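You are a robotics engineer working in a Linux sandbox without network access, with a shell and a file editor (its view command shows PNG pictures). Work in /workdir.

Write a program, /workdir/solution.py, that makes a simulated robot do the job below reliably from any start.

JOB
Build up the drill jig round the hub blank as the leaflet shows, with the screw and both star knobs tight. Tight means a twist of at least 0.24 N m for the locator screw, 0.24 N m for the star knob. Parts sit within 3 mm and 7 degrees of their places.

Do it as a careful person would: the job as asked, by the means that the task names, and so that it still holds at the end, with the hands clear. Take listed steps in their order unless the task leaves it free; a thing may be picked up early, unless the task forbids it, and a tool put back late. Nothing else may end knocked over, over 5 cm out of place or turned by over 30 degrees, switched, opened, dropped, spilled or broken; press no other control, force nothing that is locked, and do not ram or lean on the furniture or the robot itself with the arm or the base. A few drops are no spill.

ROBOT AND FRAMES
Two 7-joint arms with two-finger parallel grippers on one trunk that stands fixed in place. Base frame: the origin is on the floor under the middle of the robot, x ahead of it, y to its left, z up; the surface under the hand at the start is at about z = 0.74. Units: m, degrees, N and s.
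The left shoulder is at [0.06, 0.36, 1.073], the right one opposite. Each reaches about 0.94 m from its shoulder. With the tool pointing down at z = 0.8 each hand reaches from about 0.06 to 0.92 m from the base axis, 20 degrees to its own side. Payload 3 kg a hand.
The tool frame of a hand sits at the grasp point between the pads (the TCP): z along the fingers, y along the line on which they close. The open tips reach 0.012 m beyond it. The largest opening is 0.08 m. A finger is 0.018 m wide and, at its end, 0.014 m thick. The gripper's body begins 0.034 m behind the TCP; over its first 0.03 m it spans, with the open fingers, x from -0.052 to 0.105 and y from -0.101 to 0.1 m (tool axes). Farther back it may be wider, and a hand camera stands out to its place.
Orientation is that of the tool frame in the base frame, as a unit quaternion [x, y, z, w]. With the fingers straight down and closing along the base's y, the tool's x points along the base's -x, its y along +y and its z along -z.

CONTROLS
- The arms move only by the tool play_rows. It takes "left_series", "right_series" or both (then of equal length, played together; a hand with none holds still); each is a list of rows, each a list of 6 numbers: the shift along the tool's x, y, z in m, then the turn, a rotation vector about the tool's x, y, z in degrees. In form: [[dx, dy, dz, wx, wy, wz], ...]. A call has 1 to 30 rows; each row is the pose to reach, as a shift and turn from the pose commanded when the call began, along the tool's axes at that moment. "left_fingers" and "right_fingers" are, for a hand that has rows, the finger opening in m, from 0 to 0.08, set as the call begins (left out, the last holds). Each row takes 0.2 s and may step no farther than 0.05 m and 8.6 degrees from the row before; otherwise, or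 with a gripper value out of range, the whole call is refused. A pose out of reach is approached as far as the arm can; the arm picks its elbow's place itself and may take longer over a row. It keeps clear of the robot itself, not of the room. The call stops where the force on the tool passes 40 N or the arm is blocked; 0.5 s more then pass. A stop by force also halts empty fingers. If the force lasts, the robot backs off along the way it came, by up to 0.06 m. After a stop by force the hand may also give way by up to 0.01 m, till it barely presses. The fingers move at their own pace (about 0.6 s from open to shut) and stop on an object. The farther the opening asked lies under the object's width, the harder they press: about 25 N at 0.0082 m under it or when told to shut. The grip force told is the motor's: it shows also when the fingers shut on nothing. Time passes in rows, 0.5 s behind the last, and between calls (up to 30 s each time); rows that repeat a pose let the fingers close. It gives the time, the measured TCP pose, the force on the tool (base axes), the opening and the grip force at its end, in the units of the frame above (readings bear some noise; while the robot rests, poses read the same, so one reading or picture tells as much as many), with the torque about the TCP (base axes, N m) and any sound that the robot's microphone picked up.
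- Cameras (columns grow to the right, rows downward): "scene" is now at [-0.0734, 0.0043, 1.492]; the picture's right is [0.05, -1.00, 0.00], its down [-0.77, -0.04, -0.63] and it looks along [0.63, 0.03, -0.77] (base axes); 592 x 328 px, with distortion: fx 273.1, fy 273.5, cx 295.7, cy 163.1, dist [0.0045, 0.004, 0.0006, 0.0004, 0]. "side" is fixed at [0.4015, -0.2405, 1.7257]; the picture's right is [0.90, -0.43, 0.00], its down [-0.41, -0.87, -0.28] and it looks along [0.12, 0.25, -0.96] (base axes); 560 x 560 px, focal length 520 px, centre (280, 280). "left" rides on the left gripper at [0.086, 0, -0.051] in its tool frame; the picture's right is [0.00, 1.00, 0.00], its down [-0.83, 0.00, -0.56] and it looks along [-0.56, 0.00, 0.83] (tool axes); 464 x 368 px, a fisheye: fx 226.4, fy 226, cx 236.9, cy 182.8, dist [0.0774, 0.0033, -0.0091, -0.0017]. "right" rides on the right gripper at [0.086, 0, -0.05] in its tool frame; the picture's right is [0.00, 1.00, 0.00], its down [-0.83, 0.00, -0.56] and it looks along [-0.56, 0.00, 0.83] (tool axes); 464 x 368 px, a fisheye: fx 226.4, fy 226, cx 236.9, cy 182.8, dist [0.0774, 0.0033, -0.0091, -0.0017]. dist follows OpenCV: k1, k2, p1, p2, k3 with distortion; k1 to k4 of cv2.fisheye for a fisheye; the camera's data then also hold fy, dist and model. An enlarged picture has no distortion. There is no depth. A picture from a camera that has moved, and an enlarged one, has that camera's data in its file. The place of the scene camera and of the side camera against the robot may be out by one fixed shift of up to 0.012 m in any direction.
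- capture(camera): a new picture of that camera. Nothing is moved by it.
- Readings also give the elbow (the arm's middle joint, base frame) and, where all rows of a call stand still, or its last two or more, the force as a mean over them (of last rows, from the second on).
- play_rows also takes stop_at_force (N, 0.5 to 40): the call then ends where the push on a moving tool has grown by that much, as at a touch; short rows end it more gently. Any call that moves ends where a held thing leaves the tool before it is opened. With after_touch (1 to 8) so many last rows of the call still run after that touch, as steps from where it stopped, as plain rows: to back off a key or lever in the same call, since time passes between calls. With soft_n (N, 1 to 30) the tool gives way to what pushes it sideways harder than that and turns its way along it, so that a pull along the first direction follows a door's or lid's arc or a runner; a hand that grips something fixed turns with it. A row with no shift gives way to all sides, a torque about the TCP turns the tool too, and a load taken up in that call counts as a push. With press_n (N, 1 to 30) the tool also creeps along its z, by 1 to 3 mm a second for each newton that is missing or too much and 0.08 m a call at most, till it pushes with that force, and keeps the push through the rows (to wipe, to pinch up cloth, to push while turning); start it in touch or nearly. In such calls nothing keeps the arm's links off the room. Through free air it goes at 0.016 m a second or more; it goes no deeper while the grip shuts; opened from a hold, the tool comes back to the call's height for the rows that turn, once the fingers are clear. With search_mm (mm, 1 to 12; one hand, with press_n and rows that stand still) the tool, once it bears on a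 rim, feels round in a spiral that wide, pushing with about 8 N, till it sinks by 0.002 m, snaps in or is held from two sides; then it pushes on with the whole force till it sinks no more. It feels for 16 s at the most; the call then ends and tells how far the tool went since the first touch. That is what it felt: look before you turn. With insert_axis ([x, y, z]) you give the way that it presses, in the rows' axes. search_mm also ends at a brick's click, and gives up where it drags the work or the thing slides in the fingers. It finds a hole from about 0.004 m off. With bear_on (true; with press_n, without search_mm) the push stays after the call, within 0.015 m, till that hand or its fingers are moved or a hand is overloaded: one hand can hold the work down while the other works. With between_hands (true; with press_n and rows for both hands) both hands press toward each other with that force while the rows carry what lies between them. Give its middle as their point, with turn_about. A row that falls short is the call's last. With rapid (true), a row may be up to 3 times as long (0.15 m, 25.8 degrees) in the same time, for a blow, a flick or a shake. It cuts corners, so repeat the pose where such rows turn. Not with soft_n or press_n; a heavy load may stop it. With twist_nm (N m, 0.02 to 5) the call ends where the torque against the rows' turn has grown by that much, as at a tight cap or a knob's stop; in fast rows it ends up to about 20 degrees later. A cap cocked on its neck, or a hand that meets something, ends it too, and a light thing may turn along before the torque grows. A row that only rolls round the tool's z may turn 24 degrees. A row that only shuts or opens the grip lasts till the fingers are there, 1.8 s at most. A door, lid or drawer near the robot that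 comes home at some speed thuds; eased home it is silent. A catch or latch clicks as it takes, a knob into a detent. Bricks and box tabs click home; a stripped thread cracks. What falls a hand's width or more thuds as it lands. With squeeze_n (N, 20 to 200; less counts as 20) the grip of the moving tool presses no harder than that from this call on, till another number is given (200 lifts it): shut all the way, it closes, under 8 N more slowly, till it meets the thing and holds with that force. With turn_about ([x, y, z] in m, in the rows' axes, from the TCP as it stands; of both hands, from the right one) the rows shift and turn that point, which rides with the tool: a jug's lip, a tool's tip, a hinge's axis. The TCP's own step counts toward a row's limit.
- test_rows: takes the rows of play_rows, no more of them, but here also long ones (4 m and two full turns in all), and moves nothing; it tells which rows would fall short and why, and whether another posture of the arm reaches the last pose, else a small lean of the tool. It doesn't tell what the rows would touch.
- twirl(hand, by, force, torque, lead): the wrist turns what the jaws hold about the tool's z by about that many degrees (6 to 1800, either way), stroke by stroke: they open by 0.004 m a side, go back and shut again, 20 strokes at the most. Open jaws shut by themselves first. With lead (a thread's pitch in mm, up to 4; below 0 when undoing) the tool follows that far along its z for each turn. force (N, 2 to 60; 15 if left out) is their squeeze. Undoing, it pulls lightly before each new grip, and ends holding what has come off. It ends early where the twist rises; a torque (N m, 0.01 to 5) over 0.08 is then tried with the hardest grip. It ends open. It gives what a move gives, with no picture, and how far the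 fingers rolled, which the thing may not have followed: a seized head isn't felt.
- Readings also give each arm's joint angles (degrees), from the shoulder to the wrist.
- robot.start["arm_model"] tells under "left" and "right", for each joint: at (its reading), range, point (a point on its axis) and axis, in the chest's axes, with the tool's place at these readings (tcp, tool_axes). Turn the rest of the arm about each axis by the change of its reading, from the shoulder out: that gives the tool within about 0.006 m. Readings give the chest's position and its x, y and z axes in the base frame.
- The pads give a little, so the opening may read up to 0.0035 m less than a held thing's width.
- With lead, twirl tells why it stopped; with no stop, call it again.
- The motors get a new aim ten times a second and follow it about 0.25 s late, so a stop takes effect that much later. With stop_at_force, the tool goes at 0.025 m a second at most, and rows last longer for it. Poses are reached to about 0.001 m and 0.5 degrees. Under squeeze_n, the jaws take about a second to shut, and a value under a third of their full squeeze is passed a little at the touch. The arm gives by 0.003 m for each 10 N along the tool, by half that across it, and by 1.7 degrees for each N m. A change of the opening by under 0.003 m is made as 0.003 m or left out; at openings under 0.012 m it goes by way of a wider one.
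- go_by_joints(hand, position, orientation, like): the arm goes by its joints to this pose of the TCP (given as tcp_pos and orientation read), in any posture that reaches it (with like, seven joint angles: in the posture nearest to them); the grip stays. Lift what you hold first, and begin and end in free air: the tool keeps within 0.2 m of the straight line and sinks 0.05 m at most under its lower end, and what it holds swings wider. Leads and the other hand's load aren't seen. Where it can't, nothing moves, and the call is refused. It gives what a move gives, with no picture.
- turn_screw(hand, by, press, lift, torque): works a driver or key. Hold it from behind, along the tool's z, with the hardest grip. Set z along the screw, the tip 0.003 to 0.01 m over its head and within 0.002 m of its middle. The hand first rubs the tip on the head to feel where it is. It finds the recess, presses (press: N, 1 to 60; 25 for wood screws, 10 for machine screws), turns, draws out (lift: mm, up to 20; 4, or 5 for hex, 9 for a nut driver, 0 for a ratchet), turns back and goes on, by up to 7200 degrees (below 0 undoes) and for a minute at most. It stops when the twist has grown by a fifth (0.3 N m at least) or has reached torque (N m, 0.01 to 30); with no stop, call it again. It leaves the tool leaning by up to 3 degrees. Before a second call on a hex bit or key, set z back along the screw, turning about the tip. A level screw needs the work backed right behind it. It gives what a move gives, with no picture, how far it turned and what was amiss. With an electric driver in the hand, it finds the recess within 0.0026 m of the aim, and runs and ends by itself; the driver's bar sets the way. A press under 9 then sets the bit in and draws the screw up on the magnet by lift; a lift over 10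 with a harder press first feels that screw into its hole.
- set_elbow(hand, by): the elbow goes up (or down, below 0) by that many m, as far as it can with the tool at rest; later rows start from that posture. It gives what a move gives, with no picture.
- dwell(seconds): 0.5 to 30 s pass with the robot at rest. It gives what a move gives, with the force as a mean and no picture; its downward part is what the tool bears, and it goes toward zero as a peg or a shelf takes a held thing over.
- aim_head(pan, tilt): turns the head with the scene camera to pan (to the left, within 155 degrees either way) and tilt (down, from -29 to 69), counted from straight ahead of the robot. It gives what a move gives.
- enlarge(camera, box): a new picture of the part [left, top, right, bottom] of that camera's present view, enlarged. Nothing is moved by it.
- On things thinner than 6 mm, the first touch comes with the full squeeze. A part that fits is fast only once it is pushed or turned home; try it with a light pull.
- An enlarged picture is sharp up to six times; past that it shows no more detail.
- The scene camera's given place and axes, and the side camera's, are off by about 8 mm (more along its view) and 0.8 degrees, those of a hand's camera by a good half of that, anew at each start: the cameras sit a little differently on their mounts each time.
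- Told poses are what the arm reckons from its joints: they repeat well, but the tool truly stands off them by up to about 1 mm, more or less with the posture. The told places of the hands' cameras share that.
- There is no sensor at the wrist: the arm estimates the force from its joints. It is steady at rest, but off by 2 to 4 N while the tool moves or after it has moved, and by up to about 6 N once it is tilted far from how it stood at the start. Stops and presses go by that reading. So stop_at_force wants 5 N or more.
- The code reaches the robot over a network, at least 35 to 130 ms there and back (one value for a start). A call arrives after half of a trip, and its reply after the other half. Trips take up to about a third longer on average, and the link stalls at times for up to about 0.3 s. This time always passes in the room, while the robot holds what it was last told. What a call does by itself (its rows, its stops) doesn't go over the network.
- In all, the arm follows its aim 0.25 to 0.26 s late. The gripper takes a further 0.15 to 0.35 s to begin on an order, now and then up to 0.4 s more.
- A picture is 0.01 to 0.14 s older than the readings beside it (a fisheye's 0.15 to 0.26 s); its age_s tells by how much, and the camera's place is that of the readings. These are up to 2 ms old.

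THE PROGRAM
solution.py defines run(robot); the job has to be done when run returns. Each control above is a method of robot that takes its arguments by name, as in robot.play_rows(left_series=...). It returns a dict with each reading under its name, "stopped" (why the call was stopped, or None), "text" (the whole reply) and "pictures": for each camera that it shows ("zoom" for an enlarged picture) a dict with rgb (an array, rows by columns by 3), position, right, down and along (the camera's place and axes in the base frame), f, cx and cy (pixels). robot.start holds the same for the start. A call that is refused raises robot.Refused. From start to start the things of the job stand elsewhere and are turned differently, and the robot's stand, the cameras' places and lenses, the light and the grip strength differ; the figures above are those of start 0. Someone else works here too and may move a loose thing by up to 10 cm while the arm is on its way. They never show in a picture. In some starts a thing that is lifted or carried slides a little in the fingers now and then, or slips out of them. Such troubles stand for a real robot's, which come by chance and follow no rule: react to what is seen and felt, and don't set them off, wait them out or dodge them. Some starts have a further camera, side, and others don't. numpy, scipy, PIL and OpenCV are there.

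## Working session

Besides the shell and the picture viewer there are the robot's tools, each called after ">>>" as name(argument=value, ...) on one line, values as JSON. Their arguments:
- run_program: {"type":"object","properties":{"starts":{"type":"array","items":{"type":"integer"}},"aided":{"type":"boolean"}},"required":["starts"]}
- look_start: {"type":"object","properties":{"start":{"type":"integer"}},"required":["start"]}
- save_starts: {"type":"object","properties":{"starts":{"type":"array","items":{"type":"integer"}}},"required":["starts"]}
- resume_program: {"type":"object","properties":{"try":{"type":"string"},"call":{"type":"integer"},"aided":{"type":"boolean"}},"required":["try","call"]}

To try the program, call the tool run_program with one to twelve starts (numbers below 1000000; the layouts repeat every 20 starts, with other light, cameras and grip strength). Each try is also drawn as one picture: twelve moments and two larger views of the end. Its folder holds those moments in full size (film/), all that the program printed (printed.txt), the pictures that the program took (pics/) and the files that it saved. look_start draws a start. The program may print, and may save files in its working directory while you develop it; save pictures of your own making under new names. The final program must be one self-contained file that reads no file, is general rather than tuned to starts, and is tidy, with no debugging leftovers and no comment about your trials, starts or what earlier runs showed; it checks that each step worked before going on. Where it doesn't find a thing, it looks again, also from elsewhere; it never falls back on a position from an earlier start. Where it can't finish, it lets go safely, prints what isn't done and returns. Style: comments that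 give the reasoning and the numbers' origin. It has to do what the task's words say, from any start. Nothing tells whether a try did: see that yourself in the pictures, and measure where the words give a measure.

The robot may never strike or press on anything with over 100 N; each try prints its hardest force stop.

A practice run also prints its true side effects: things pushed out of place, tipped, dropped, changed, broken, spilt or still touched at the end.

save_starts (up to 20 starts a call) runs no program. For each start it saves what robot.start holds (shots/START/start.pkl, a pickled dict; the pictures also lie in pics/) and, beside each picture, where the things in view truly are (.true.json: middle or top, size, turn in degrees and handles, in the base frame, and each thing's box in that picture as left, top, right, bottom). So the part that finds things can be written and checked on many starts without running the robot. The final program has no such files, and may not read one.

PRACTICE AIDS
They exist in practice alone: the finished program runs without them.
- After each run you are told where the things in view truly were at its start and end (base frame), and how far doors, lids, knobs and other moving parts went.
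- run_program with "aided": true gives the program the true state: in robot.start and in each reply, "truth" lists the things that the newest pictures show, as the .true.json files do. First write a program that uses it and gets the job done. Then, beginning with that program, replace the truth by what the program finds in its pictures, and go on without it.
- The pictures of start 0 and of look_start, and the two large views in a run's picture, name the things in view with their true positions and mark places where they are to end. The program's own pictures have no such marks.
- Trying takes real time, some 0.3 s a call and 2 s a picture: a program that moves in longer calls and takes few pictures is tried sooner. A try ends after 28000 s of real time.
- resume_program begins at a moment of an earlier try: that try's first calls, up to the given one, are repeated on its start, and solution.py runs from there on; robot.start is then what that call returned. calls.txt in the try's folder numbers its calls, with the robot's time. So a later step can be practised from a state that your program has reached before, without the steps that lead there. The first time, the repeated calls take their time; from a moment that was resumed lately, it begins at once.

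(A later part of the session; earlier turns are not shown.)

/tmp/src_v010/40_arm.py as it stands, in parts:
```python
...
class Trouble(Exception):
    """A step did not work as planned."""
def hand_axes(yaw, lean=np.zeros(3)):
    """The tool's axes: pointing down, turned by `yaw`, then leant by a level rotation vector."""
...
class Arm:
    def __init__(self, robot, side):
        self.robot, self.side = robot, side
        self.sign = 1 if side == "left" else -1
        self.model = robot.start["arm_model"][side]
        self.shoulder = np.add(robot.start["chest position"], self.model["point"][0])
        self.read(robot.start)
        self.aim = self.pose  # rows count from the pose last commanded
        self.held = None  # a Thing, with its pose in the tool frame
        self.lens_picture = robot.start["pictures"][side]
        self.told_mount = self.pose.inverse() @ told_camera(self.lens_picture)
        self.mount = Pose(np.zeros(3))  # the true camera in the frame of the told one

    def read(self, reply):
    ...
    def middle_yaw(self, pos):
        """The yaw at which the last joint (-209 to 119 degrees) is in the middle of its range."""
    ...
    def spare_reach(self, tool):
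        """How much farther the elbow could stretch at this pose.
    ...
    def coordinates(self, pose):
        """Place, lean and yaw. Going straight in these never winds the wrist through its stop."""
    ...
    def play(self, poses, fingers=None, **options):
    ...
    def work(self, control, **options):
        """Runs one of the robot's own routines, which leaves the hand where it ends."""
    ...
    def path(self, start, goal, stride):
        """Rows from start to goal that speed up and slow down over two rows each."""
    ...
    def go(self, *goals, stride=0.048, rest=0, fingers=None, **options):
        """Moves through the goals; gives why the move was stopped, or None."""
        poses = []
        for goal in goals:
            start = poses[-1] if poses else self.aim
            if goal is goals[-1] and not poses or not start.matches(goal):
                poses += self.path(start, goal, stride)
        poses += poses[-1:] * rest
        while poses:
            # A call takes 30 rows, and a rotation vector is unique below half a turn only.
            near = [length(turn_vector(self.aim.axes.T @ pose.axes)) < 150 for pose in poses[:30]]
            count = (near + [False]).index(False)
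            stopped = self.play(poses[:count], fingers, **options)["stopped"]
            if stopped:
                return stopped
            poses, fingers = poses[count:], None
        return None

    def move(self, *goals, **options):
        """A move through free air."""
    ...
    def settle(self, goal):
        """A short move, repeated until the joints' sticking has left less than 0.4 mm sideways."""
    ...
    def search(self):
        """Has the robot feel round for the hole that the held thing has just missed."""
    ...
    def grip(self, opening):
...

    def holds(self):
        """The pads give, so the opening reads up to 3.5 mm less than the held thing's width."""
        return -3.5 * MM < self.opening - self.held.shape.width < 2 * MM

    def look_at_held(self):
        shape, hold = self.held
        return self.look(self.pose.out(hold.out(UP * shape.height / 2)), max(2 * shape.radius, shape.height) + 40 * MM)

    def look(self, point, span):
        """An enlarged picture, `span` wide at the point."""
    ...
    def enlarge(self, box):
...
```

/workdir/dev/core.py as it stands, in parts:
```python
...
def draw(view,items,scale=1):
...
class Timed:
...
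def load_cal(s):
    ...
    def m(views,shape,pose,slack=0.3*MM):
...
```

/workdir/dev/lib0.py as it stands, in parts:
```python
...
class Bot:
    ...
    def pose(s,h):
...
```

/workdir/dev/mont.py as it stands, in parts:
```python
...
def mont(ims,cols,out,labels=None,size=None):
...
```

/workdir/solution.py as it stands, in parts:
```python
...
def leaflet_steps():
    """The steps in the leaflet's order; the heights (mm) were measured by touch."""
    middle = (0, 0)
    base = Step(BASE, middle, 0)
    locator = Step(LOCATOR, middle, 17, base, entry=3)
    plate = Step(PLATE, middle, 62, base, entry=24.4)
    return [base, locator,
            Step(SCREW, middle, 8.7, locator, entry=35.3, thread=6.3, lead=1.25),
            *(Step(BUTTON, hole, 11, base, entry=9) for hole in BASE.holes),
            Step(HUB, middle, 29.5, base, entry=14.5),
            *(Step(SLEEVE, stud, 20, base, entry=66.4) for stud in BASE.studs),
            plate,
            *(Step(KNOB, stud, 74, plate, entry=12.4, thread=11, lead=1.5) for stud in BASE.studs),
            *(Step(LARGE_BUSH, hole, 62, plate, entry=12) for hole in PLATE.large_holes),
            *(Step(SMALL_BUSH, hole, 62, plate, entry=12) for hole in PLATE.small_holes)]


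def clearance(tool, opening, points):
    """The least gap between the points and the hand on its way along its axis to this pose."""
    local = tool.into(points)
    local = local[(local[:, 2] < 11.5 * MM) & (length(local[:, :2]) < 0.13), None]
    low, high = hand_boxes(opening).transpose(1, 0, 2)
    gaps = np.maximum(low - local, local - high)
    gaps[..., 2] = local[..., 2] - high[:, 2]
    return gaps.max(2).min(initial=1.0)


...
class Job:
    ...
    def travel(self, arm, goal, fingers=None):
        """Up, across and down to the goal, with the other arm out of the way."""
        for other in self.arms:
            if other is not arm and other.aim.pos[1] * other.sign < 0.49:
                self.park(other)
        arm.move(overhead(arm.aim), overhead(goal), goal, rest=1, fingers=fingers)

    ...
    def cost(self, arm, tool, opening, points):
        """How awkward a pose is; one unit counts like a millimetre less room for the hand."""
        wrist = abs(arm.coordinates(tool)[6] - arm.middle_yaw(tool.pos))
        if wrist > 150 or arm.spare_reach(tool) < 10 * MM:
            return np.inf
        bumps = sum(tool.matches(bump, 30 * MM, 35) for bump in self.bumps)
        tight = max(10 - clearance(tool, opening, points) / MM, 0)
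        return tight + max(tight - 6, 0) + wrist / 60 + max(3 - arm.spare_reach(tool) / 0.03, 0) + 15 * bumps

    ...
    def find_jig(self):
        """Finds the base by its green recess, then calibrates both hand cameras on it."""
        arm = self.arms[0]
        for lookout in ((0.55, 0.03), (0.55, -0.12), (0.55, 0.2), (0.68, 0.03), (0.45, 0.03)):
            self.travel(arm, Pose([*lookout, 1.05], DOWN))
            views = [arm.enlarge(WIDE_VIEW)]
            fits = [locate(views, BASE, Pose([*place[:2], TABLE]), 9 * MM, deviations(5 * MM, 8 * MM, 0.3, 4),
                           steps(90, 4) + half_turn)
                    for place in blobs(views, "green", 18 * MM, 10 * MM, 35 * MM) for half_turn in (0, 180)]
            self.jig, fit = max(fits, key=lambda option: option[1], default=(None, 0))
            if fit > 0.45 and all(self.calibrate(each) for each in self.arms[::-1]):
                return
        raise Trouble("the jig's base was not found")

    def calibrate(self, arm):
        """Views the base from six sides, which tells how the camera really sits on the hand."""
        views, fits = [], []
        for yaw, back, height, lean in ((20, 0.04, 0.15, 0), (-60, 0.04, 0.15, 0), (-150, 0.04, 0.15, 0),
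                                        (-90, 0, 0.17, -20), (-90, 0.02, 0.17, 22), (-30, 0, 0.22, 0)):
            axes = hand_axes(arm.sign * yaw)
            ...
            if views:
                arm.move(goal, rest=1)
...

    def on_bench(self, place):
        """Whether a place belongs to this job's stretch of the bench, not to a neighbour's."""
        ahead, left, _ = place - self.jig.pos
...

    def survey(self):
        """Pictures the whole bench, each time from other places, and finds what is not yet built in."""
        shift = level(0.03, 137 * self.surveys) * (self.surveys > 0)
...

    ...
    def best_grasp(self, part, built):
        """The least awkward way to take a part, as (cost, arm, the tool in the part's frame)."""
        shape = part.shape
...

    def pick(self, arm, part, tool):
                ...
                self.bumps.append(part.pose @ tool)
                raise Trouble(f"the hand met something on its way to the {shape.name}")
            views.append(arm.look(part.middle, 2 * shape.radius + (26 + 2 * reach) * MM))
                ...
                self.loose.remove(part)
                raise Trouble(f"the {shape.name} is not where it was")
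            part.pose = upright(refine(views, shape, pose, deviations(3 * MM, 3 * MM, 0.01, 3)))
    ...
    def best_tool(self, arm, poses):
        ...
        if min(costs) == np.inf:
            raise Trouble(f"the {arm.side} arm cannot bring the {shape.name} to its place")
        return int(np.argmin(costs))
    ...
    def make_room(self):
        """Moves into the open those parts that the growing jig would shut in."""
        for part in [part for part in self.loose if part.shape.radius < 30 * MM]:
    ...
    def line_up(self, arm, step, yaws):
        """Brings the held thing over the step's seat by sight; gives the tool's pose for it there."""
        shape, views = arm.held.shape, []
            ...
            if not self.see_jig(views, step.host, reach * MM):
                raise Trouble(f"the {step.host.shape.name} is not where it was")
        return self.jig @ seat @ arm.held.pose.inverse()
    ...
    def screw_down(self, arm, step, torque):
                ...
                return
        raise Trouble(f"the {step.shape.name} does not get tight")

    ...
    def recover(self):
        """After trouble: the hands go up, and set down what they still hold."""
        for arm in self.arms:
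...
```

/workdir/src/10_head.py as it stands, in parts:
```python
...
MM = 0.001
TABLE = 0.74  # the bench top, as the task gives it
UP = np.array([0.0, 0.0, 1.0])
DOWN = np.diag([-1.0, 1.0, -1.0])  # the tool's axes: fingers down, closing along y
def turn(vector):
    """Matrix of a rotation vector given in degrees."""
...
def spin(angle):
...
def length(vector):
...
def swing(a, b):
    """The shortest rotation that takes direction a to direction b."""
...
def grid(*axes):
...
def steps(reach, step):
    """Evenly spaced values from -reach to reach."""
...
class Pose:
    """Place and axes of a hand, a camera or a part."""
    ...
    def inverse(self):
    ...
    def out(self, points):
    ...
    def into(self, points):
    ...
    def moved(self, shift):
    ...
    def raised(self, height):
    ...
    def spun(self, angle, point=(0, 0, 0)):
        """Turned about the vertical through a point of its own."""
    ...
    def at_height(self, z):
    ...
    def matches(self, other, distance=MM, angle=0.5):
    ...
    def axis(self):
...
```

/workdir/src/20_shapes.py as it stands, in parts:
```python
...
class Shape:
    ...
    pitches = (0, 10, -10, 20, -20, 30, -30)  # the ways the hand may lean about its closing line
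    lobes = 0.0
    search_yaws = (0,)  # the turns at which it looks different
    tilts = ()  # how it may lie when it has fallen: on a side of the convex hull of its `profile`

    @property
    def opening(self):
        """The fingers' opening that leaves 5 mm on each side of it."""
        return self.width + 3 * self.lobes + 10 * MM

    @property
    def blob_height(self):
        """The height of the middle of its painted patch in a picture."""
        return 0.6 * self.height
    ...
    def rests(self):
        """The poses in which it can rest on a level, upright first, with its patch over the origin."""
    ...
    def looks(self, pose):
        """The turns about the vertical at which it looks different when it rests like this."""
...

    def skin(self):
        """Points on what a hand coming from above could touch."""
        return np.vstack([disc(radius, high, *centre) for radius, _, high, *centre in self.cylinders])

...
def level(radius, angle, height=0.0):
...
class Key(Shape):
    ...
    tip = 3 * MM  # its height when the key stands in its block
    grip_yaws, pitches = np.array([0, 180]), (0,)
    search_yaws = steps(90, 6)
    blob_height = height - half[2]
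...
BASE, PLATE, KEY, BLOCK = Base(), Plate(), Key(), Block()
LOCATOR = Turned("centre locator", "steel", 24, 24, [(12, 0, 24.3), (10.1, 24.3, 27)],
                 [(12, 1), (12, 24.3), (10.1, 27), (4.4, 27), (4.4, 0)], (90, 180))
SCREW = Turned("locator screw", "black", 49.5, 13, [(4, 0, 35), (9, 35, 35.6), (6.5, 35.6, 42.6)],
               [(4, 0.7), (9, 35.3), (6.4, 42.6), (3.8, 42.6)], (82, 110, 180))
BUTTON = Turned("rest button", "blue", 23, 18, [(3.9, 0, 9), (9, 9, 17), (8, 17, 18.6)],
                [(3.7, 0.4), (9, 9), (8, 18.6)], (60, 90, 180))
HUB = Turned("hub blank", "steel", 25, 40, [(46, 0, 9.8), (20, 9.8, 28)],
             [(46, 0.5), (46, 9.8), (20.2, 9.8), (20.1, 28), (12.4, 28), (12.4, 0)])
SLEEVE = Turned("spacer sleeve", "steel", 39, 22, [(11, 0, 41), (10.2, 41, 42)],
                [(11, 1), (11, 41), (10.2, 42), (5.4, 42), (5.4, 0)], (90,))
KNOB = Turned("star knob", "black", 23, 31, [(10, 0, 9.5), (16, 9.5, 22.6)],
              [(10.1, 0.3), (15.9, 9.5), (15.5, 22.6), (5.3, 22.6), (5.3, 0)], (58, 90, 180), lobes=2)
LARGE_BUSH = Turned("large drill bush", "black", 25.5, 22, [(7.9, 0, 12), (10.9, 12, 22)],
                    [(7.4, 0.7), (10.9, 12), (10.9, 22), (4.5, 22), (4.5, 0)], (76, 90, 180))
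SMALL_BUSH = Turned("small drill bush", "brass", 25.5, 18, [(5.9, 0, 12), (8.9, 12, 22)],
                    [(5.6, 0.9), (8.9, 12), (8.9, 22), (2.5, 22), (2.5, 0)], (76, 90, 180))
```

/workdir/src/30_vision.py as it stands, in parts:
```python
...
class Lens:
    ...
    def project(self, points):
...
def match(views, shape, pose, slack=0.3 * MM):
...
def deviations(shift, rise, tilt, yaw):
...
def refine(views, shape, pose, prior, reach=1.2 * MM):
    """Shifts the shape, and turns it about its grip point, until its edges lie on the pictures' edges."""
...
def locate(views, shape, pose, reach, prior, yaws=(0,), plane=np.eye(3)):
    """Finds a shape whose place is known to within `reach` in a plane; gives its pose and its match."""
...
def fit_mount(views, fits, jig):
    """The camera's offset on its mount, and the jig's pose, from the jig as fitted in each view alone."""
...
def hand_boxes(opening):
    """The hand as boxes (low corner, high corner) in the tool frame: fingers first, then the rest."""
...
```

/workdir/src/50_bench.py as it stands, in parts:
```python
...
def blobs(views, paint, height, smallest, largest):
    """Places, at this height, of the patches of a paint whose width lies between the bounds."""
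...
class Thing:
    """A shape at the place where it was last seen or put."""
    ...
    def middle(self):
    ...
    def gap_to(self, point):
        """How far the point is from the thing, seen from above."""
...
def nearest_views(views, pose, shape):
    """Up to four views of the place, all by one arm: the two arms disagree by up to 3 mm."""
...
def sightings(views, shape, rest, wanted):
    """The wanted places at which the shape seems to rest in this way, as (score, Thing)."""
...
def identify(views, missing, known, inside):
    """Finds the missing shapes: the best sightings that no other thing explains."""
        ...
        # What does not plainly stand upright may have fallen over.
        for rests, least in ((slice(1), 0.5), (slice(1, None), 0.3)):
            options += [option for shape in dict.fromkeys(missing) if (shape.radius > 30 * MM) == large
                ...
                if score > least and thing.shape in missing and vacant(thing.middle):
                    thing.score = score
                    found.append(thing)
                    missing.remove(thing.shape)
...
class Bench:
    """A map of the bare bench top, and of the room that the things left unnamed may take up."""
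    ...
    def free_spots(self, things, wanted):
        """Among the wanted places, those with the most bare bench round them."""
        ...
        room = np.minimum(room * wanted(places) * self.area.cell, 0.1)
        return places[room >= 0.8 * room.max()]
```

```bash
cd /workdir && cat > /tmp/t.py <<'E'
exec(open('/workdir/dev/core.py').read())
ims=[];lab=[]
def crop(v,t,half=70):
    im=draw(v,[t],2); c=v.project(t.pose.out(UP*t.shape.blob_height))*2
    return cv2.resize(cv2.getRectSubPix(im,(half*4,half*4),tuple(map(float,c))),(300,300),interpolation=cv2.INTER_CUBIC)
for s,sh in ((4,KEY),(6,KEY),(12,BUTTON)):
    V,jig=load_cal(s); V=[v for v in V if 'survey' in v.tag]
    inside=(lambda p:-0.35<(p-jig.pos)[0]<0.27 and -0.48<(p-jig.pos)[1]<0.4) if sh is KEY else (lambda p:length(p[:2]-[0.776,-0.191])<0.02)
    O=[o for r in (sh.rests if sh is BUTTON else sh.rests[:1]) for o in sightings(V,sh,r,inside)]
    print([(round(sc,2),round(t.pose.tilt),t.middle.round(4)) for sc,t in O if sc>0.25])
    sc,t=max(O,key=lambda o:o[0])
    vs=nearest_views(V,t.pose,sh)
    for v in (vs+vs)[:4]: ims.append(crop(v,t,80 if sh is KEY else 20)); lab.append(f'{s} {match([v],sh,t.pose,0.7*MM):.2f}')
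mont(ims,4,'/tmp/m.png',lab)
E
python3 /tmp/t.py
```

```text
[(np.float64(0.36), 0, array([ 0.306 , -0.2213,  0.7968])), (np.float64(0.35), 0, array([ 0.3055, -0.2265,  0.7982]))]
[(np.float64(0.38), 0, array([ 0.4071, -0.0961,  0.7977])), (np.float64(0.31), 0, array([ 0.4056, -0.1017,  0.7978]))]
[(np.float64(0.37), 0, array([ 0.7761, -0.1908,  0.7477])), (np.float64(0.4), 0, array([ 0.7791, -0.191 ,  0.7458])), (np.float64(0.4), 0, array([ 0.7788, -0.191 ,  0.7461])), (np.float64(0.57), 60, array([ 0.7816, -0.1913,  0.745 ])), (np.float64(0.59), 60, array([ 0.7826, -0.1901,  0.7458])), (np.float64(0.54), 90, array([ 0.7762, -0.1916,  0.7486])), (np.float64(0.54), 90, array([ 0.7762, -0.1916,  0.7486])), (np.float64(0.36), 180, array([ 0.779 , -0.1909,  0.7485])), (np.float64(0.36), 180, array([ 0.7791, -0.1909,  0.7484]))]
```

View /tmp/m.png

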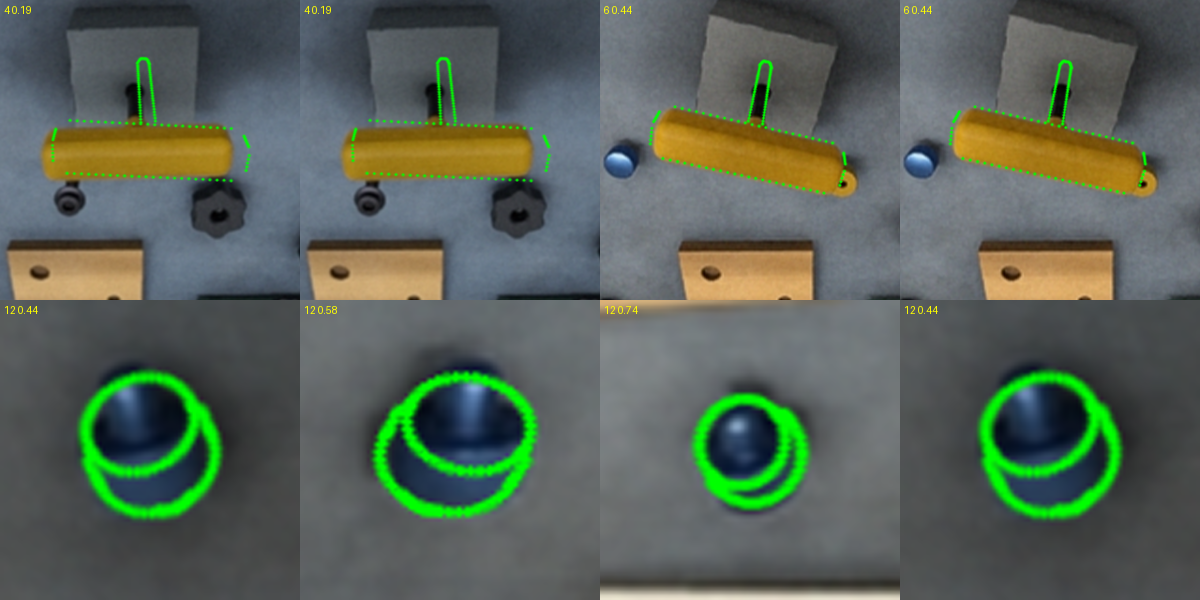

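```bash
cd /workdir && cat > dev/sub.py <<'E'
def sub(p,*pairs):
    s=open(p).read()
    for a,b in pairs:
        assert s.count(a)==1,(p,a,s.count(a))
        s=s.replace(a,b)
    open(p,'w').write(s)
E
python3 - <<'E'
import sys; sys.path.insert(0,'dev')
from sub import sub
sub('src/50_bench.py',("                    thing.score = score\n",""),("(slice(1, None), 0.3)","(slice(1, None), 0.27)"),
('''    def skin(self):
        return self.pose.out(self.shape.skin())
''','''    @property
    def rest(self):
        """That of its shape's resting poses which comes nearest."""
        return min(self.shape.rests, key=lambda rest: abs(rest.tilt - self.pose.tilt))

    def skin(self):
        return self.pose.out(self.shape.skin())
'''),
('''        return places[room >= 0.8 * room.max()]''','''        places = places[room >= 0.8 * room.max()]
        return places[::-(-len(places) // 10)]  # ten at most

    def rule_out(self, place):
        self.bare &= length((self.area.points(TABLE) - place)[..., :2]) > 30 * MM
'''))
sub('src/40_arm.py',
('''        self.held = None  # a Thing, with its pose in the tool frame
''','''        self.held = None  # a Thing, with its pose in the tool frame
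        self.rest = self.width = None  # how that thing lay, and how wide it is between the pads
'''),
('''            count = (near + [False]).index(False)
            stopped = self.play(poses[:count], fingers, **options)["stopped"]
            if stopped:
                return stopped
''','''            count = (near + [False]).index(False)
            stopped = self.play(poses[:count], fingers, **options)["stopped"]
            if stopped or not self.pose.matches(poses[count - 1], 8 * MM, 4):
                return stopped or "the pose is out of reach"
'''),
('''    def holds(self):
        """The pads give, so the opening reads up to 3.5 mm less than the held thing's width."""
        return -3.5 * MM < self.opening - self.held.shape.width < 2 * MM

    def look_at_held(self):
        shape, hold = self.held
        return self.look(self.pose.out(hold.out(UP * shape.height / 2)), max(2 * shape.radius, shape.height) + 40 * MM)
''','''    def seize(self, part, width):
        """Shuts the fingers on a part that stands between them."""
        hold = self.pose.inverse() @ part.pose
        hold.pos[1] = 0  # the pads centre it
        self.grip(0)
        self.held, self.rest, self.width = Thing(part.shape, hold), part.rest, width
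        if not self.holds():
            self.let_go()
            raise Trouble(f"the fingers did not close on the {part.shape.name}")

    def holds(self):
        """The pads give, so the opening reads up to 3.5 mm less than the held thing's width."""
        return -3.5 * MM < self.opening - self.width < 2 * MM

    def check_hold(self):
        if not self.holds():
            raise Trouble(f"the {self.held.shape.name} has slipped out of the fingers")

    def let_go(self):
        self.grip(self.held.shape.opening)
        self.held = None

    def tool_for(self, pose):
        """The tool's pose that brings the held thing to this one."""
        return pose @ self.held.pose.inverse()

    def see_held(self):
        """Measures the held thing again, as it may have slid down or turned between the pads."""
        self.check_hold()
        shape, hold = self.held
        views = [self.look(self.pose.out(self.held.middle), max(2 * shape.radius, shape.height) + 40 * MM)]
        pivot = hold.into(np.zeros(3))
        fits = []
        # One view cannot tell a shift along its ray, so a freer fit has to match clearly better.
        for slide, sway, handicap in ((0, 0, 0), (7 * MM, 0, 0.05), (7 * MM, 24, 0.2)):
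            poses = [self.pose @ Pose(np.zeros(3), turn([0, pitch, 0])) @ hold for pitch in steps(sway, 3)]
            pose = search(views, shape, poses, -(steps(slide, 0.5 * MM) + 0.8 * slide)[:, None] * UP, 0.6 * MM)
            pose = refine(views, shape, pose, deviations(0.5 * MM, 0.5 * MM + slide / 7, shape.sway + sway / 12, 2))
            fits.append((match(views, shape, pose) - handicap, pose))
        pose = self.pose.inverse() @ max(fits, key=lambda fit: fit[0])[1]
        if pose.axis @ hold.axis > np.cos(np.radians(1.5)):  # too little to be sure of: only its foot counts
            pose = Pose(pose.pos, swing(pose.axis, hold.axis) @ pose.axes)
        self.held.pose = pose
'''),("        pivot = hold.into(np.zeros(3))\n",""))
sub('src/20_shapes.py',
("    lobes = 0.0\n","    lobes = 0.0\n    sway = 0.3  # the tilt between the pads that a picture of it can tell\n"),
("    grip_yaws, pitches = np.array([0, 180]), (0,)\n","    grip_yaws, pitches, sway = np.array([0, 180]), (0,), 1.5\n"))
E
cat > src/60_job.py <<'E'
# ---------------------------------------------------------------------------
# The leaflet's steps, and the ways to take hold of a part
# ---------------------------------------------------------------------------

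TRAVEL = TABLE + 0.245  # at this TCP height the hand's body passes over the 0.27 high leaflet
WIDE_VIEW = [100, 0, 374, 274]  # the part of a hand camera's picture that shows the bench below it
TIGHT = 0.45  # N m: the 0.24 asked for, plus the 0.2 by which the wrist's torque reading may be off


class Step(Thing):
    """A part in its seat, which is given in the frame of the jig's base or of the key's block.

    `host` is the step whose part guides it in, `entry` how far over its seat it first meets
    that part, and `thread` how far over its seat it has to be turned from, by `lead` mm a turn.
    """

    def __init__(self, shape, place=(0, 0), height=0, host=None, entry=0, thread=0, lead=0):
        self.shape, self.seat, self.host = shape, Pose([*place[:2], height * MM]), host
        self.entry, self.thread, self.lead = entry * MM, thread * MM, lead
        self.ground, self.frame = host.ground if host else self, None
        self.yaws = shape.seat_yaws
        self.begun = False

    @property
    def pose(self):
        return self.ground.frame @ self.seat

    @pose.setter
    def pose(self, seen):
        self.ground.frame = Pose(seen.pos, spin(seen.yaw)) @ self.seat.inverse()


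def leaflet_steps():
    """The steps in the leaflet's order; the heights (mm) were measured by touch."""
    base, middle = Step(BASE), (0, 0)
    locator = Step(LOCATOR, middle, 17, base, entry=3)
    plate = Step(PLATE, middle, 62, base, entry=24.4)
    return [base, locator,
            Step(SCREW, middle, 8.7, locator, entry=35.3, thread=6.3, lead=1.25),
            *(Step(BUTTON, hole, 11, base, entry=9) for hole in BASE.holes),
            Step(HUB, middle, 29.5, base, entry=14.5),
            *(Step(SLEEVE, stud, 20, base, entry=66.4) for stud in BASE.studs),
            plate,
            *(Step(KNOB, stud, 74, plate, entry=12.4, thread=11, lead=1.5) for stud in BASE.studs),
            *(Step(LARGE_BUSH, hole, 62, plate, entry=12) for hole in PLATE.large_holes),
            *(Step(SMALL_BUSH, hole, 62, plate, entry=12) for hole in PLATE.small_holes)]


def grasp(shape, yaw, pitch=0):
    """The tool in an upright part's frame; pitched, it stays higher by what its tips' corners dip."""
    angle = np.radians(pitch)
    dip = (12 * np.cos(angle) + 9 * abs(np.sin(angle)) - 12) * MM
    return Pose(UP * (shape.grip + dip), hand_axes(yaw) @ turn([0, pitch, 0]))


def grasps(part, pitch):
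    """The tool's poses, in the part's frame, for taking it as it rests with the hand pitched so."""
    shape, rest = part.shape, part.rest
    if not rest.tilt:
        return [grasp(shape, yaw, pitch) for yaw in shape.grip_yaws] if pitch in shape.pitches else []
    # A fallen part is taken by its stem, with the pads ending just short of its usual grip.
    tools, pad = [], grid([-9, 9], [0], [-7, 12]) * MM
    for yaw in range(0, 360, 10) if rest.tilt > 150 else (90, -90):
        axes = hand_axes(yaw) @ turn([0, pitch, 0])
        tool = Pose(rest.out(UP * (shape.stem_end - (pad @ axes.T @ rest.axis).max())), axes)
        # Where the tips would come within 1.5 mm of the bench, the hand stays higher.
        lacking = max(1.5 * MM - tool.out(pad)[:, 2].min(), 0)
        tool = rest.inverse() @ tool.moved(lacking * rest.axes[:, 1] / max(rest.axes[2, 1], 0.5))
        if (rest @ tool).out(hand_boxes(0)[6:, :, None].repeat(1, 2).reshape(-1, 3))[:, 2].min() > 0:
            tools.append(tool)
    return tools


def ready(hold):
    """Whether a part is held straight from its top, as fitting it needs."""
    return hold.tilt > 174


def passable(hold):
    """Whether a part is held by its stem with its top clear of the hand's body and camera."""
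    return hold.tilt < 101 and hold.axis[0] < 0.01


def clearance(tool, opening, points):
    """The least gap between the points and the hand on its way along its axis to this pose."""
    local = tool.into(points)
    local = local[(local[:, 2] < 11.5 * MM) & (length(local[:, :2]) < 0.13), None]
    low, high = hand_boxes(opening).transpose(1, 0, 2)
    gaps = np.maximum(low - local, local - high)
    gaps[..., 2] = local[..., 2] - high[:, 2]
    return gaps.max(2).min(initial=1.0)


def blind(tool, points):
    """Whether points stand between the TCP and the hand's camera, 86 mm beside and 51 mm behind it."""
    x, y, z = tool.into(points).T
    return ((abs(y) < 10 * MM) & (0 < x) & (x < 86 * MM) & (z < 5 * MM - 0.6 * x)).any()


def backed_off(tool, distance):
    """Back along the tool's axis, but straight up where it leans only to right a held part."""
    return tool.moved(distance * (UP if tool.tilt > 174 else -tool.axis))


def overhead(tool):
    """The pose at travelling height from which the hand comes straight to this one."""
    return backed_off(tool, max(TRAVEL - tool.pos[2], 0) / max(-tool.axis[2], 0.5))


# ---------------------------------------------------------------------------
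# The job
# ---------------------------------------------------------------------------

class Job:
    def __init__(self, robot):
        self.robot = robot
        self.arms = [Arm(robot, "left"), Arm(robot, "right")]
        self.steps = leaflet_steps()
        self.base, self.done = self.steps[0], self.steps[:1]  # the base is there from the start
        self.rack = Step(KEY, host=Step(BLOCK), entry=37)
        self.rack.yaws = (0,)  # the key goes back the way it stood
        self.bench = None
        self.loose = []  # the key and the parts that are not yet built in
        self.stale = True  # whether the bench has to be surveyed again
        self.surveys = 0
        self.bumps = []  # poses of the tool at which something went wrong

    # -- Moving about -------------------------------------------------------

    def other(self, arm):
        return self.arms[arm is self.arms[0]]

    def park(self, arm):
        arm.move(overhead(arm.aim), Pose([0.35, arm.sign * 0.5, 1.05], DOWN))

    def travel(self, arm, goal, fingers=None):
        """Up, across and down to the goal, with the other arm out of the way."""
        other = self.other(arm)
        if other.aim.pos[1] * other.sign < 0.49:
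            self.park(other)
        arm.move(overhead(arm.aim), overhead(goal), goal, rest=1, fingers=fingers)

    def obstacles(self, things, place):
        points = np.vstack([self.bench.tops, *(thing.skin() for thing in things)])
        return points[length((points - place)[:, :2]) < 0.22]

    def cost(self, arm, tool, opening, points):
        """How awkward a pose is; one unit counts like a millimetre less room for the hand."""
        wrist = abs(arm.coordinates(tool)[6] - arm.middle_yaw(tool.pos))
        spare = min(arm.spare_reach(tool), arm.spare_reach(overhead(tool)))
        if wrist > 150 or spare < 10 * MM:
            return np.inf
        bumps = sum(tool.matches(bump, 30 * MM, 35) for bump in self.bumps)
        tight = max(10 - clearance(tool, opening, points) / MM, 0)
        return tight + max(tight - 6, 0) + wrist / 60 + max(3 - spare / 0.03, 0) + 15 * bumps

    # -- Looking round ------------------------------------------------------

    def find_jig(self):
        """Finds the base by its green recess, then calibrates both hand cameras on it."""
        arm = self.arms[0]
        for lookout in ((0.55, 0.03), (0.55, -0.12), (0.55, 0.2), (0.68, 0.03), (0.45, 0.03)):
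            self.travel(arm, Pose([*lookout, 1.05], DOWN))
            views = [arm.enlarge(WIDE_VIEW)]
            fits = [locate(views, BASE, Pose([*place[:2], TABLE]), 9 * MM, deviations(5 * MM, 8 * MM, 0.3, 4),
                           steps(90, 4) + half_turn)
                    for place in blobs(views, "green", 18 * MM, 10 * MM, 35 * MM) for half_turn in (0, 180)]
            pose, fit = max(fits, key=lambda option: option[1], default=(None, 0))
            if fit > 0.45:
                self.base.pose = pose
                if all(self.calibrate(each) for each in self.arms[::-1]):
                    return
        raise Trouble("the jig's base was not found")

    def calibrate(self, arm):
        """Views the base from six sides, which tells how the camera really sits on the hand."""
        base, views, fits = self.base.pose, [], []
        for yaw, back, height, lean in ((20, 0.04, 0.15, 0), (-60, 0.04, 0.15, 0), (-150, 0.04, 0.15, 0),
                                        (-90, 0, 0.17, -20), (-90, 0.02, 0.17, 22), (-30, 0, 0.22, 0)):
            axes = hand_axes(arm.sign * yaw)
            goal = Pose(base.pos + UP * height - back * axes[:, 0], axes @ turn([0, lean, 0]))
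            if views:
                arm.go(goal, rest=1)
            else:
                self.travel(arm, goal)
            views.append(arm.look(base.pos + UP * 0.03, 0.22))
            fits.append(locate(views[-1:], BASE, base, 20 * MM, deviations(10 * MM, 8 * MM, 0.5, 3))[0])
        mount, base, error = fit_mount(views, fits, base)
        if error < 0.7 * MM:
            arm.mount, self.base.pose = mount, base
        return error < 0.7 * MM

    def on_bench(self, place):
        """Whether a place belongs to this job's stretch of the bench, not to a neighbour's."""
        ahead, left, _ = place - self.base.pose.pos
        return -0.35 < ahead < 0.27 and -0.48 < left < 0.4

    def survey(self):
        """Pictures the whole bench, each time from other places, and finds what is not yet built in."""
        middle = self.base.pose.pos + level(0.03, 137 * self.surveys) * (self.surveys > 0)
        self.surveys += 1
        views = []
        for arm in sorted(self.arms, key=lambda arm: abs(arm.aim.pos[1])):
            near, far = (0.02, 0.21) if arm.sign > 0 else (-0.14, -0.33)
            for ahead, left in ((0.05, near), (0.05, far), (-0.09, far), (-0.09, near), (-0.23, near), (-0.23, far)):
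                self.travel(arm, Pose(middle + [ahead, left, 0], DOWN).at_height(TRAVEL), fingers=0.08)
                views.append(arm.enlarge(WIDE_VIEW))
        missing = [KEY] + [step.shape for step in self.steps if step not in self.done]
        self.loose, self.stale = identify(views, missing, self.done, self.on_bench), False
        if self.bench is None:
            self.bench = Bench(views, self.base.pose.pos, self.done + self.loose)

    def see_host(self, views, host, reach):
        """Brings the jig's or the block's pose up to date from the part that the next one goes into."""
        pose, fit = locate(views, host.shape, host.pose, reach, deviations(3 * MM, 2 * MM, 0.2, 0.5))
        if fit > 0.25:
            host.pose = pose
        return fit > 0.25

    def find_again(self, arm, ground):
        """Seeks the base or the block from higher up, as far round as someone may have pushed it."""
        arm.move(overhead(arm.aim), rest=1)
        pose, fit = locate([arm.look(ground.middle, 0.4)], ground.shape, ground.pose, 0.11,
                           deviations(5 * MM, MM, 0.01, 5), steps(45, 5))
        if fit > 0.35:
            ground.pose = pose

    # -- Picking up and setting down ----------------------------------------

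    def best_grasp(self, part, built):
        """The least awkward way to take a part, as (cost, arm, the tool in the part's frame)."""
        points = self.obstacles([thing for thing in built + self.loose if thing is not part], part.pose.pos)
        options = [(np.inf, None, None)]
        for pitch in Shape.pitches:
            if pitch and not part.rest.tilt and min(option[0] for option in options) < 4:
                break
            for arm, tool in itertools.product(self.arms, grasps(part, pitch)):
                hold, goal = tool.inverse(), part.pose @ tool
                detour = 0 if ready(hold) or passable(hold) else 4  # it has to be set down and taken again
                cost = self.cost(arm, goal, part.shape.opening, points) + 2 * blind(goal, points)
                options.append((cost + detour + abs(pitch) / 10, arm, tool))
        return min(options, key=lambda option: option[0])

    def look_closely(self, arm, part):
        """Sees just where and how the part rests; gives the view, or None if it rests otherwise than thought."""
        shape, rest = part.shape, part.rest
        views = [arm.look(part.middle, max(2 * shape.radius, shape.height * bool(rest.tilt)) + 44 * MM)]
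        spot = part.pose.out(UP * shape.blob_height) - rest.out(UP * shape.blob_height)
        options = []
        for other in shape.rests:
            pose = part.pose if other is rest else other.moved(spot)
            pose, fit = locate(views, shape, pose, 9 * MM, deviations(5 * MM, 0.1 * MM, 0.01, 5), shape.looks(other))
            options.append((fit - 0.1 * (other is not rest and not rest.tilt), pose))  # parts seldom fall
        fit, pose = max(options, key=lambda option: option[0])
        if fit < 0.25:
            raise Trouble(f"the {shape.name} is not where it was")
        as_thought, part.pose = pose.matches(part.pose, 0.1, 12 + 24 * (rest.tilt % 180 == 0 and bool(shape.lobes))), pose
        return views[0] if as_thought else None

    def close_in(self, arm, part, tool, view, tilt=0.01):
        """From 70 mm away, where `view` was taken, brings the fingers round the part by sight, and shuts them."""
        shape, views = part.shape, [view]
        for gap, reach in ((25 * MM, 3 * MM), (0, 2 * MM)):
            goal = backed_off(part.pose @ tool, gap)
            if arm.go(goal, stride=5 * MM, rest=1, stop_at_force=10) and arm.gap_to(goal) > 2 * MM:
                raise Trouble(f"the hand met something on its way to the {shape.name}")
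            view = arm.look(part.middle, max(2 * shape.radius, shape.height * bool(part.rest.tilt)) + 30 * MM)
            pose, fit = locate([view], shape, part.pose, reach, deviations(5 * MM, 0.1 * MM, tilt, 5))
            if fit > 0.25:  # else it is hidden from here
                views.append(view)
                part.pose = refine(views, shape, pose, deviations(3 * MM, 3 * MM, tilt, 3))
        if arm.gap_to(part.pose @ tool) > 0.7 * MM:
            arm.go(part.pose @ tool, stride=MM, rest=1, stop_at_force=10)
        arm.seize(part, shape.width if tool.tilt > 140 else shape.stem_width)

    def pick(self, arm, part, tool):
        """Lifts the part, unless a close look shows that it has to be taken in another way."""
        self.bumps.append(part.pose @ tool)
        self.stale = True  # both hold until the part is safely in the hand
        self.travel(arm, backed_off(part.pose @ tool, 70 * MM), fingers=part.shape.opening)
        view = self.look_closely(arm, part)
        if view:
            self.close_in(arm, part, tool, view)
            if part.shape is KEY and not self.rack.ground.frame:
                self.rack.pose = part.pose
            self.loose.remove(part)
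        self.bumps.pop()
        self.stale = False
        if view:
            arm.move(arm.aim.raised(self.rack.entry + 5 * MM if part.shape is KEY else 12 * MM), stride=6 * MM)

    def release(self, arm):
        arm.let_go()
        arm.move(backed_off(arm.aim, 45 * MM), rest=1)

    def best_pose(self, arm, poses):
        """Of poses for the held thing at one place, the index of the one that is least awkward for the hand."""
        shape, points = arm.held.shape, self.obstacles(self.done + self.loose, poses[0].pos)
        costs = [self.cost(arm, arm.tool_for(pose), shape.opening, points) for pose in poses]
        if min(costs) == np.inf:
            raise Trouble(f"the {arm.side} arm cannot bring the {shape.name} to its place")
        return int(np.argmin(costs))

    def set_down(self, arm):
        """Sets the held part down as it lay, on a free spot where it can be taken from above."""
        def wanted(places):
            reach = np.max([length((places - each.shoulder)[..., :2]) * (each is arm or bool(arm.rest.tilt))
                            for each in self.arms], 0)
            return (places[..., 0] < base[0] + 0.03) & (reach < 0.72)

        shape, base = arm.held.shape, self.base.pose.pos
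        spot = min(self.bench.free_spots(self.done + self.loose, wanted),
                   key=lambda spot: self.best_grasp(Thing(shape, Pose(spot)), self.steps)[0])
        poses = [Pose([*spot[:2], base[2]], spin(yaw)) @ arm.rest for yaw in range(0, 360, 30)]
        pose = poses[self.best_pose(arm, poses)]
        self.travel(arm, arm.tool_for(pose).raised(25 * MM))
        arm.see_held()
        goal = arm.tool_for(pose)
        arm.move(goal.raised(6 * MM), stride=8 * MM, stop_at_force=20)
        arm.go(goal.raised(-8 * MM), stride=1.5 * MM, stop_at_force=7)
        arm.check_hold()
        if arm.pose.pos[2] > goal.pos[2] + 5 * MM:
            self.bench.rule_out(spot)
            raise Trouble(f"there is no room to set the {shape.name} down")
        self.loose.append(Thing(shape, pose))
        self.release(arm)

    def hand_over(self, giver):
        """Rights a fallen part: both hands lean towards each other, and the free one takes it by its top."""
        (shape, hold), taker = giver.held, self.other(giver)
        lean = turn([0, (hold.tilt - 180) / 2, 0])
        self.travel(giver, Pose([0.45, 0, TRAVEL], hand_axes(-90 * giver.sign) @ lean))
        giver.check_hold()
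        part = Thing(shape, giver.pose @ hold)
        tool = min((grasp(shape, yaw) for yaw in shape.grip_yaws),
                   key=lambda tool: abs(taker.coordinates(part.pose @ tool)[6] + 80 * taker.sign))
        taker.move(*(backed_off(part.pose @ tool, gap) for gap in (0.2, 70 * MM)), rest=1, fingers=shape.opening)
        view = taker.look(part.middle, max(2 * shape.radius, shape.height) + 44 * MM)
        part.pose, fit = locate([view], shape, part.pose, 7 * MM, deviations(3 * MM, 3 * MM, 1, 2), plane=part.pose.axes)
        if fit < 0.25:
            raise Trouble(f"the {shape.name} is not seen in the other hand")
        self.close_in(taker, part, tool, view, tilt=1)
        taker.rest = shape.rests[0]
        self.release(giver)

    def put_away(self, arm):
        if arm.held.shape is KEY and ready(arm.held.pose):
            self.insert(arm, self.rack)
            self.loose.append(Thing(KEY, self.rack.pose))
            self.release(arm)
        else:
            self.set_down(arm)

    def fetch(self, shape):
        """Ends with a thing of this shape held straight from its top; gives the arm."""
        for _ in range(8):
            arm = next((arm for arm in self.arms if arm.held), None)
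            if arm is None:
                if self.stale or not any(part.shape is shape for part in self.loose):
                    self.survey()
                options = [(*self.best_grasp(part, self.done), part) for part in self.loose if part.shape is shape]
                cost, arm, tool, part = min(options, key=lambda option: option[0], default=[np.inf] * 4)
                if cost == np.inf:
                    self.stale = True
                    raise Trouble(f"no {shape.name} was found within reach")
                self.pick(arm, part, tool)
            elif arm.held.shape is shape and ready(arm.held.pose):
                return arm
            elif arm.held.shape is shape and passable(arm.held.pose):
                self.hand_over(arm)
            else:
                self.put_away(arm)
        raise Trouble(f"the {shape.name} could not be taken by its top")

    def make_room(self):
        """Moves into the open those parts that the growing jig would shut in."""
        for arm in self.arms:
            if arm.held:
                self.set_down(arm)
        if self.stale:
            self.survey()
        for part in [part for part in self.loose if part.shape.radius < 30 * MM]:
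            last = max(k for k, step in enumerate(self.steps) if step.shape is part.shape)
            later = self.best_grasp(part, self.steps[:last])[0]
            cost, arm, tool = self.best_grasp(part, self.done)
            if later > max(cost + 3, 7):
                self.pick(arm, part, tool)
                if arm.held:
                    self.set_down(arm)

    # -- Fitting the parts --------------------------------------------------

    def line_up(self, arm, step):
        """Brings the held thing over the step's seat by sight; gives the tool's pose for it there."""
        shape, views = arm.held.shape, []
        yaw = step.yaws[self.best_pose(arm, [step.pose.spun(yaw) for yaw in step.yaws])]
        for gap, around, reach in ((55 * MM, 110 * MM, 6 * MM), (8 * MM, 50 * MM, 2 * MM)):
            goal = arm.tool_for(step.pose.spun(yaw)).raised(step.entry + gap)
            if views:
                arm.move(goal, stride=20 * MM, rest=1)
            else:
                self.travel(arm, goal)
            arm.see_held()
            views.append(arm.look(step.pose.out(UP * (step.entry + gap / 3)), 2 * shape.radius + around))
            views[-1].blockers = self.done + [Thing(shape, arm.pose @ arm.held.pose)]
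            if not self.see_host(views, step.host, reach):
                self.bumps.append(arm.tool_for(step.pose.spun(yaw)))
                self.find_again(arm, step.ground)
                raise Trouble(f"the {step.host.shape.name} is not where it was")
        return arm.tool_for(step.pose.spun(yaw))

    def lower(self, arm, goal, entry):
        """Feels the held thing down to the goal from `entry` over it; gives how far it stays short."""
        arm.move(goal.raised(entry + 3 * MM), stride=2 * MM, rest=1)
        arm.settle(goal.raised(entry + 2 * MM))
        arm.go(goal.raised(-4 * MM), stride=1.5 * MM, stop_at_force=8)
        for _ in range(2):
            arm.check_hold()
            if arm.pose.pos[2] - goal.pos[2] < min(2 * MM, 0.3 * entry):
                break
            arm.search()
        return arm.pose.pos[2] - goal.pos[2]

    def insert(self, arm, step):
        """Sets the held thing into its seat or onto its thread; gives the tool's pose for it when home."""
        goal = self.line_up(arm, step)
        step.begun = True
        # After a touch the hand gives way, so a seated part reads up to 3 mm short.
        if self.lower(arm, goal.raised(step.thread), step.entry - step.thread) > 3.2 * MM:
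            arm.move(arm.aim.at_height(goal.pos[2] + step.entry + 10 * MM), stride=3 * MM)
            raise Trouble(f"the {step.shape.name} does not go into its place")
        return goal

    def screw_down(self, arm, step, goal):
        """Turns the part between the fingers down its thread; they end open."""
        torque = TIGHT if step.shape is KNOB else 0.12  # the screw is tightened with the key
        arm.held = None
        left = arm.pose.pos[2] - goal.pos[2] - 1.5 * MM
        for _ in range(6):
            reply = arm.work(self.robot.twirl, by=1800, force=20, torque=torque, lead=step.lead)
            if "torque asked for" in (reply["stopped"] or ""):
                return
            # The hand lags behind the thread, so it is brought down to where the part must be by now.
            left = max(left - reply["fingers rolled"] / 360 * step.lead * MM, 0)
            arm.go(arm.aim.at_height(goal.pos[2] + left), stride=1.5 * MM, stop_at_force=8)
        raise Trouble(f"the {step.shape.name} does not get tight")

    def inspect(self, arm, step):
        """From just above the seat: the part that stands in or over it, or None."""
        shape = step.shape
        views = [arm.look(step.middle, 2 * shape.radius + 70 * MM)]
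        views[0].blockers = self.done + [step]
        self.see_host(views, step.host, 1.5 * MM)
        poses = [step.pose.spun(yaw) for yaw in (shape.search_yaws if shape is KNOB else (0,))]
        shifts = grid(steps(MM, MM), steps(MM, MM), np.arange(0, step.entry + 3 * MM, 0.5 * MM))
        pose = refine(views, shape, search(views, shape, poses, shifts, 0.5 * MM), deviations(0.5 * MM, 2 * MM, 0.01, 5))
        return Thing(shape, pose) if match(views, shape, pose) > 0.3 else None

    def fit(self, step):
        """Puts a part in; after trouble it goes on with whatever that has left at the seat."""
        shape, part = step.shape, None
        if step.begun and not any(arm.held for arm in self.arms):
            _, arm, tool = self.best_grasp(Thing(shape, step.pose), self.done)
            self.travel(arm, backed_off(step.pose @ tool, 45 * MM + step.entry), fingers=shape.opening)
            part = self.inspect(arm, step)
        rise = part.pose.pos[2] - step.pose.pos[2] if part else np.inf
        if rise > step.thread + 2 * MM:
            if part:
                self.pick(arm, part, tool)
            arm = self.fetch(shape)
            goal = self.insert(arm, step)
        elif step.lead:
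            goal = part.pose.at_height(step.pose.pos[2]) @ tool
            self.close_in(arm, part, tool, arm.look(part.middle, 2 * shape.radius + 44 * MM))
        if step.lead:
            self.screw_down(arm, step, goal)
        arm.grip(shape.opening)
        arm.held = None
        arm.move(backed_off(arm.aim, 45 * MM), rest=1)
        part = self.inspect(arm, step)
        if not part or length(part.pose.pos - step.pose.pos) > 2.2 * MM:
            self.bumps.append(arm.aim.raised(-45 * MM))
            raise Trouble(f"the {shape.name} is not seen in its seat")
        self.done.append(step)

    def tighten(self, screw):
        """Tightens the locator screw with the key."""
        head = Step(KEY, height=(screw.seat.pos[2] + SCREW.height - KEY.tip) / MM, host=screw.host)
        arm = self.fetch(KEY)
        arm.settle(self.line_up(arm, head).raised(4 * MM))
        stopped = arm.work(self.robot.turn_screw, by=1080, press=10, lift=5, torque=TIGHT)["stopped"]
        arm.move(arm.aim.raised(15 * MM), stride=4 * MM)
        if "torque asked for" not in (stopped or ""):
            raise Trouble(f"the key has not tightened the screw: {stopped}")

    def return_key(self):
        self.put_away(self.fetch(KEY))

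    # -- Keeping going ------------------------------------------------------

    def recover(self):
        """After trouble the hands draw back and go up, with whatever they still hold."""
        for arm in self.arms:
            if arm.held and not arm.holds():
                arm.held, self.stale = None, True
            arm.go(backed_off(arm.aim, 25 * MM), stride=5 * MM) if arm.aim.pos[2] < TRAVEL + 5 * MM else None
            arm.go(overhead(arm.aim))

    def attempt(self, action, *arguments):
        """Tries an action up to six times."""
        for tries_left in range(5, -1, -1):
            try:
                return action(*arguments)
            except (Trouble, self.robot.Refused) as trouble:
                print("trouble:", trouble)
                self.recover()
                if not tries_left:
                    raise

    def build(self):
        self.attempt(self.find_jig)
        self.attempt(self.make_room)
        for step in self.steps[1:]:
            self.attempt(self.fit, step)
            if step.shape is SCREW:
                self.attempt(self.tighten, step)
                self.attempt(self.return_key)
        for arm in self.arms:
            self.park(arm)
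E
```

```text
(no output)
```

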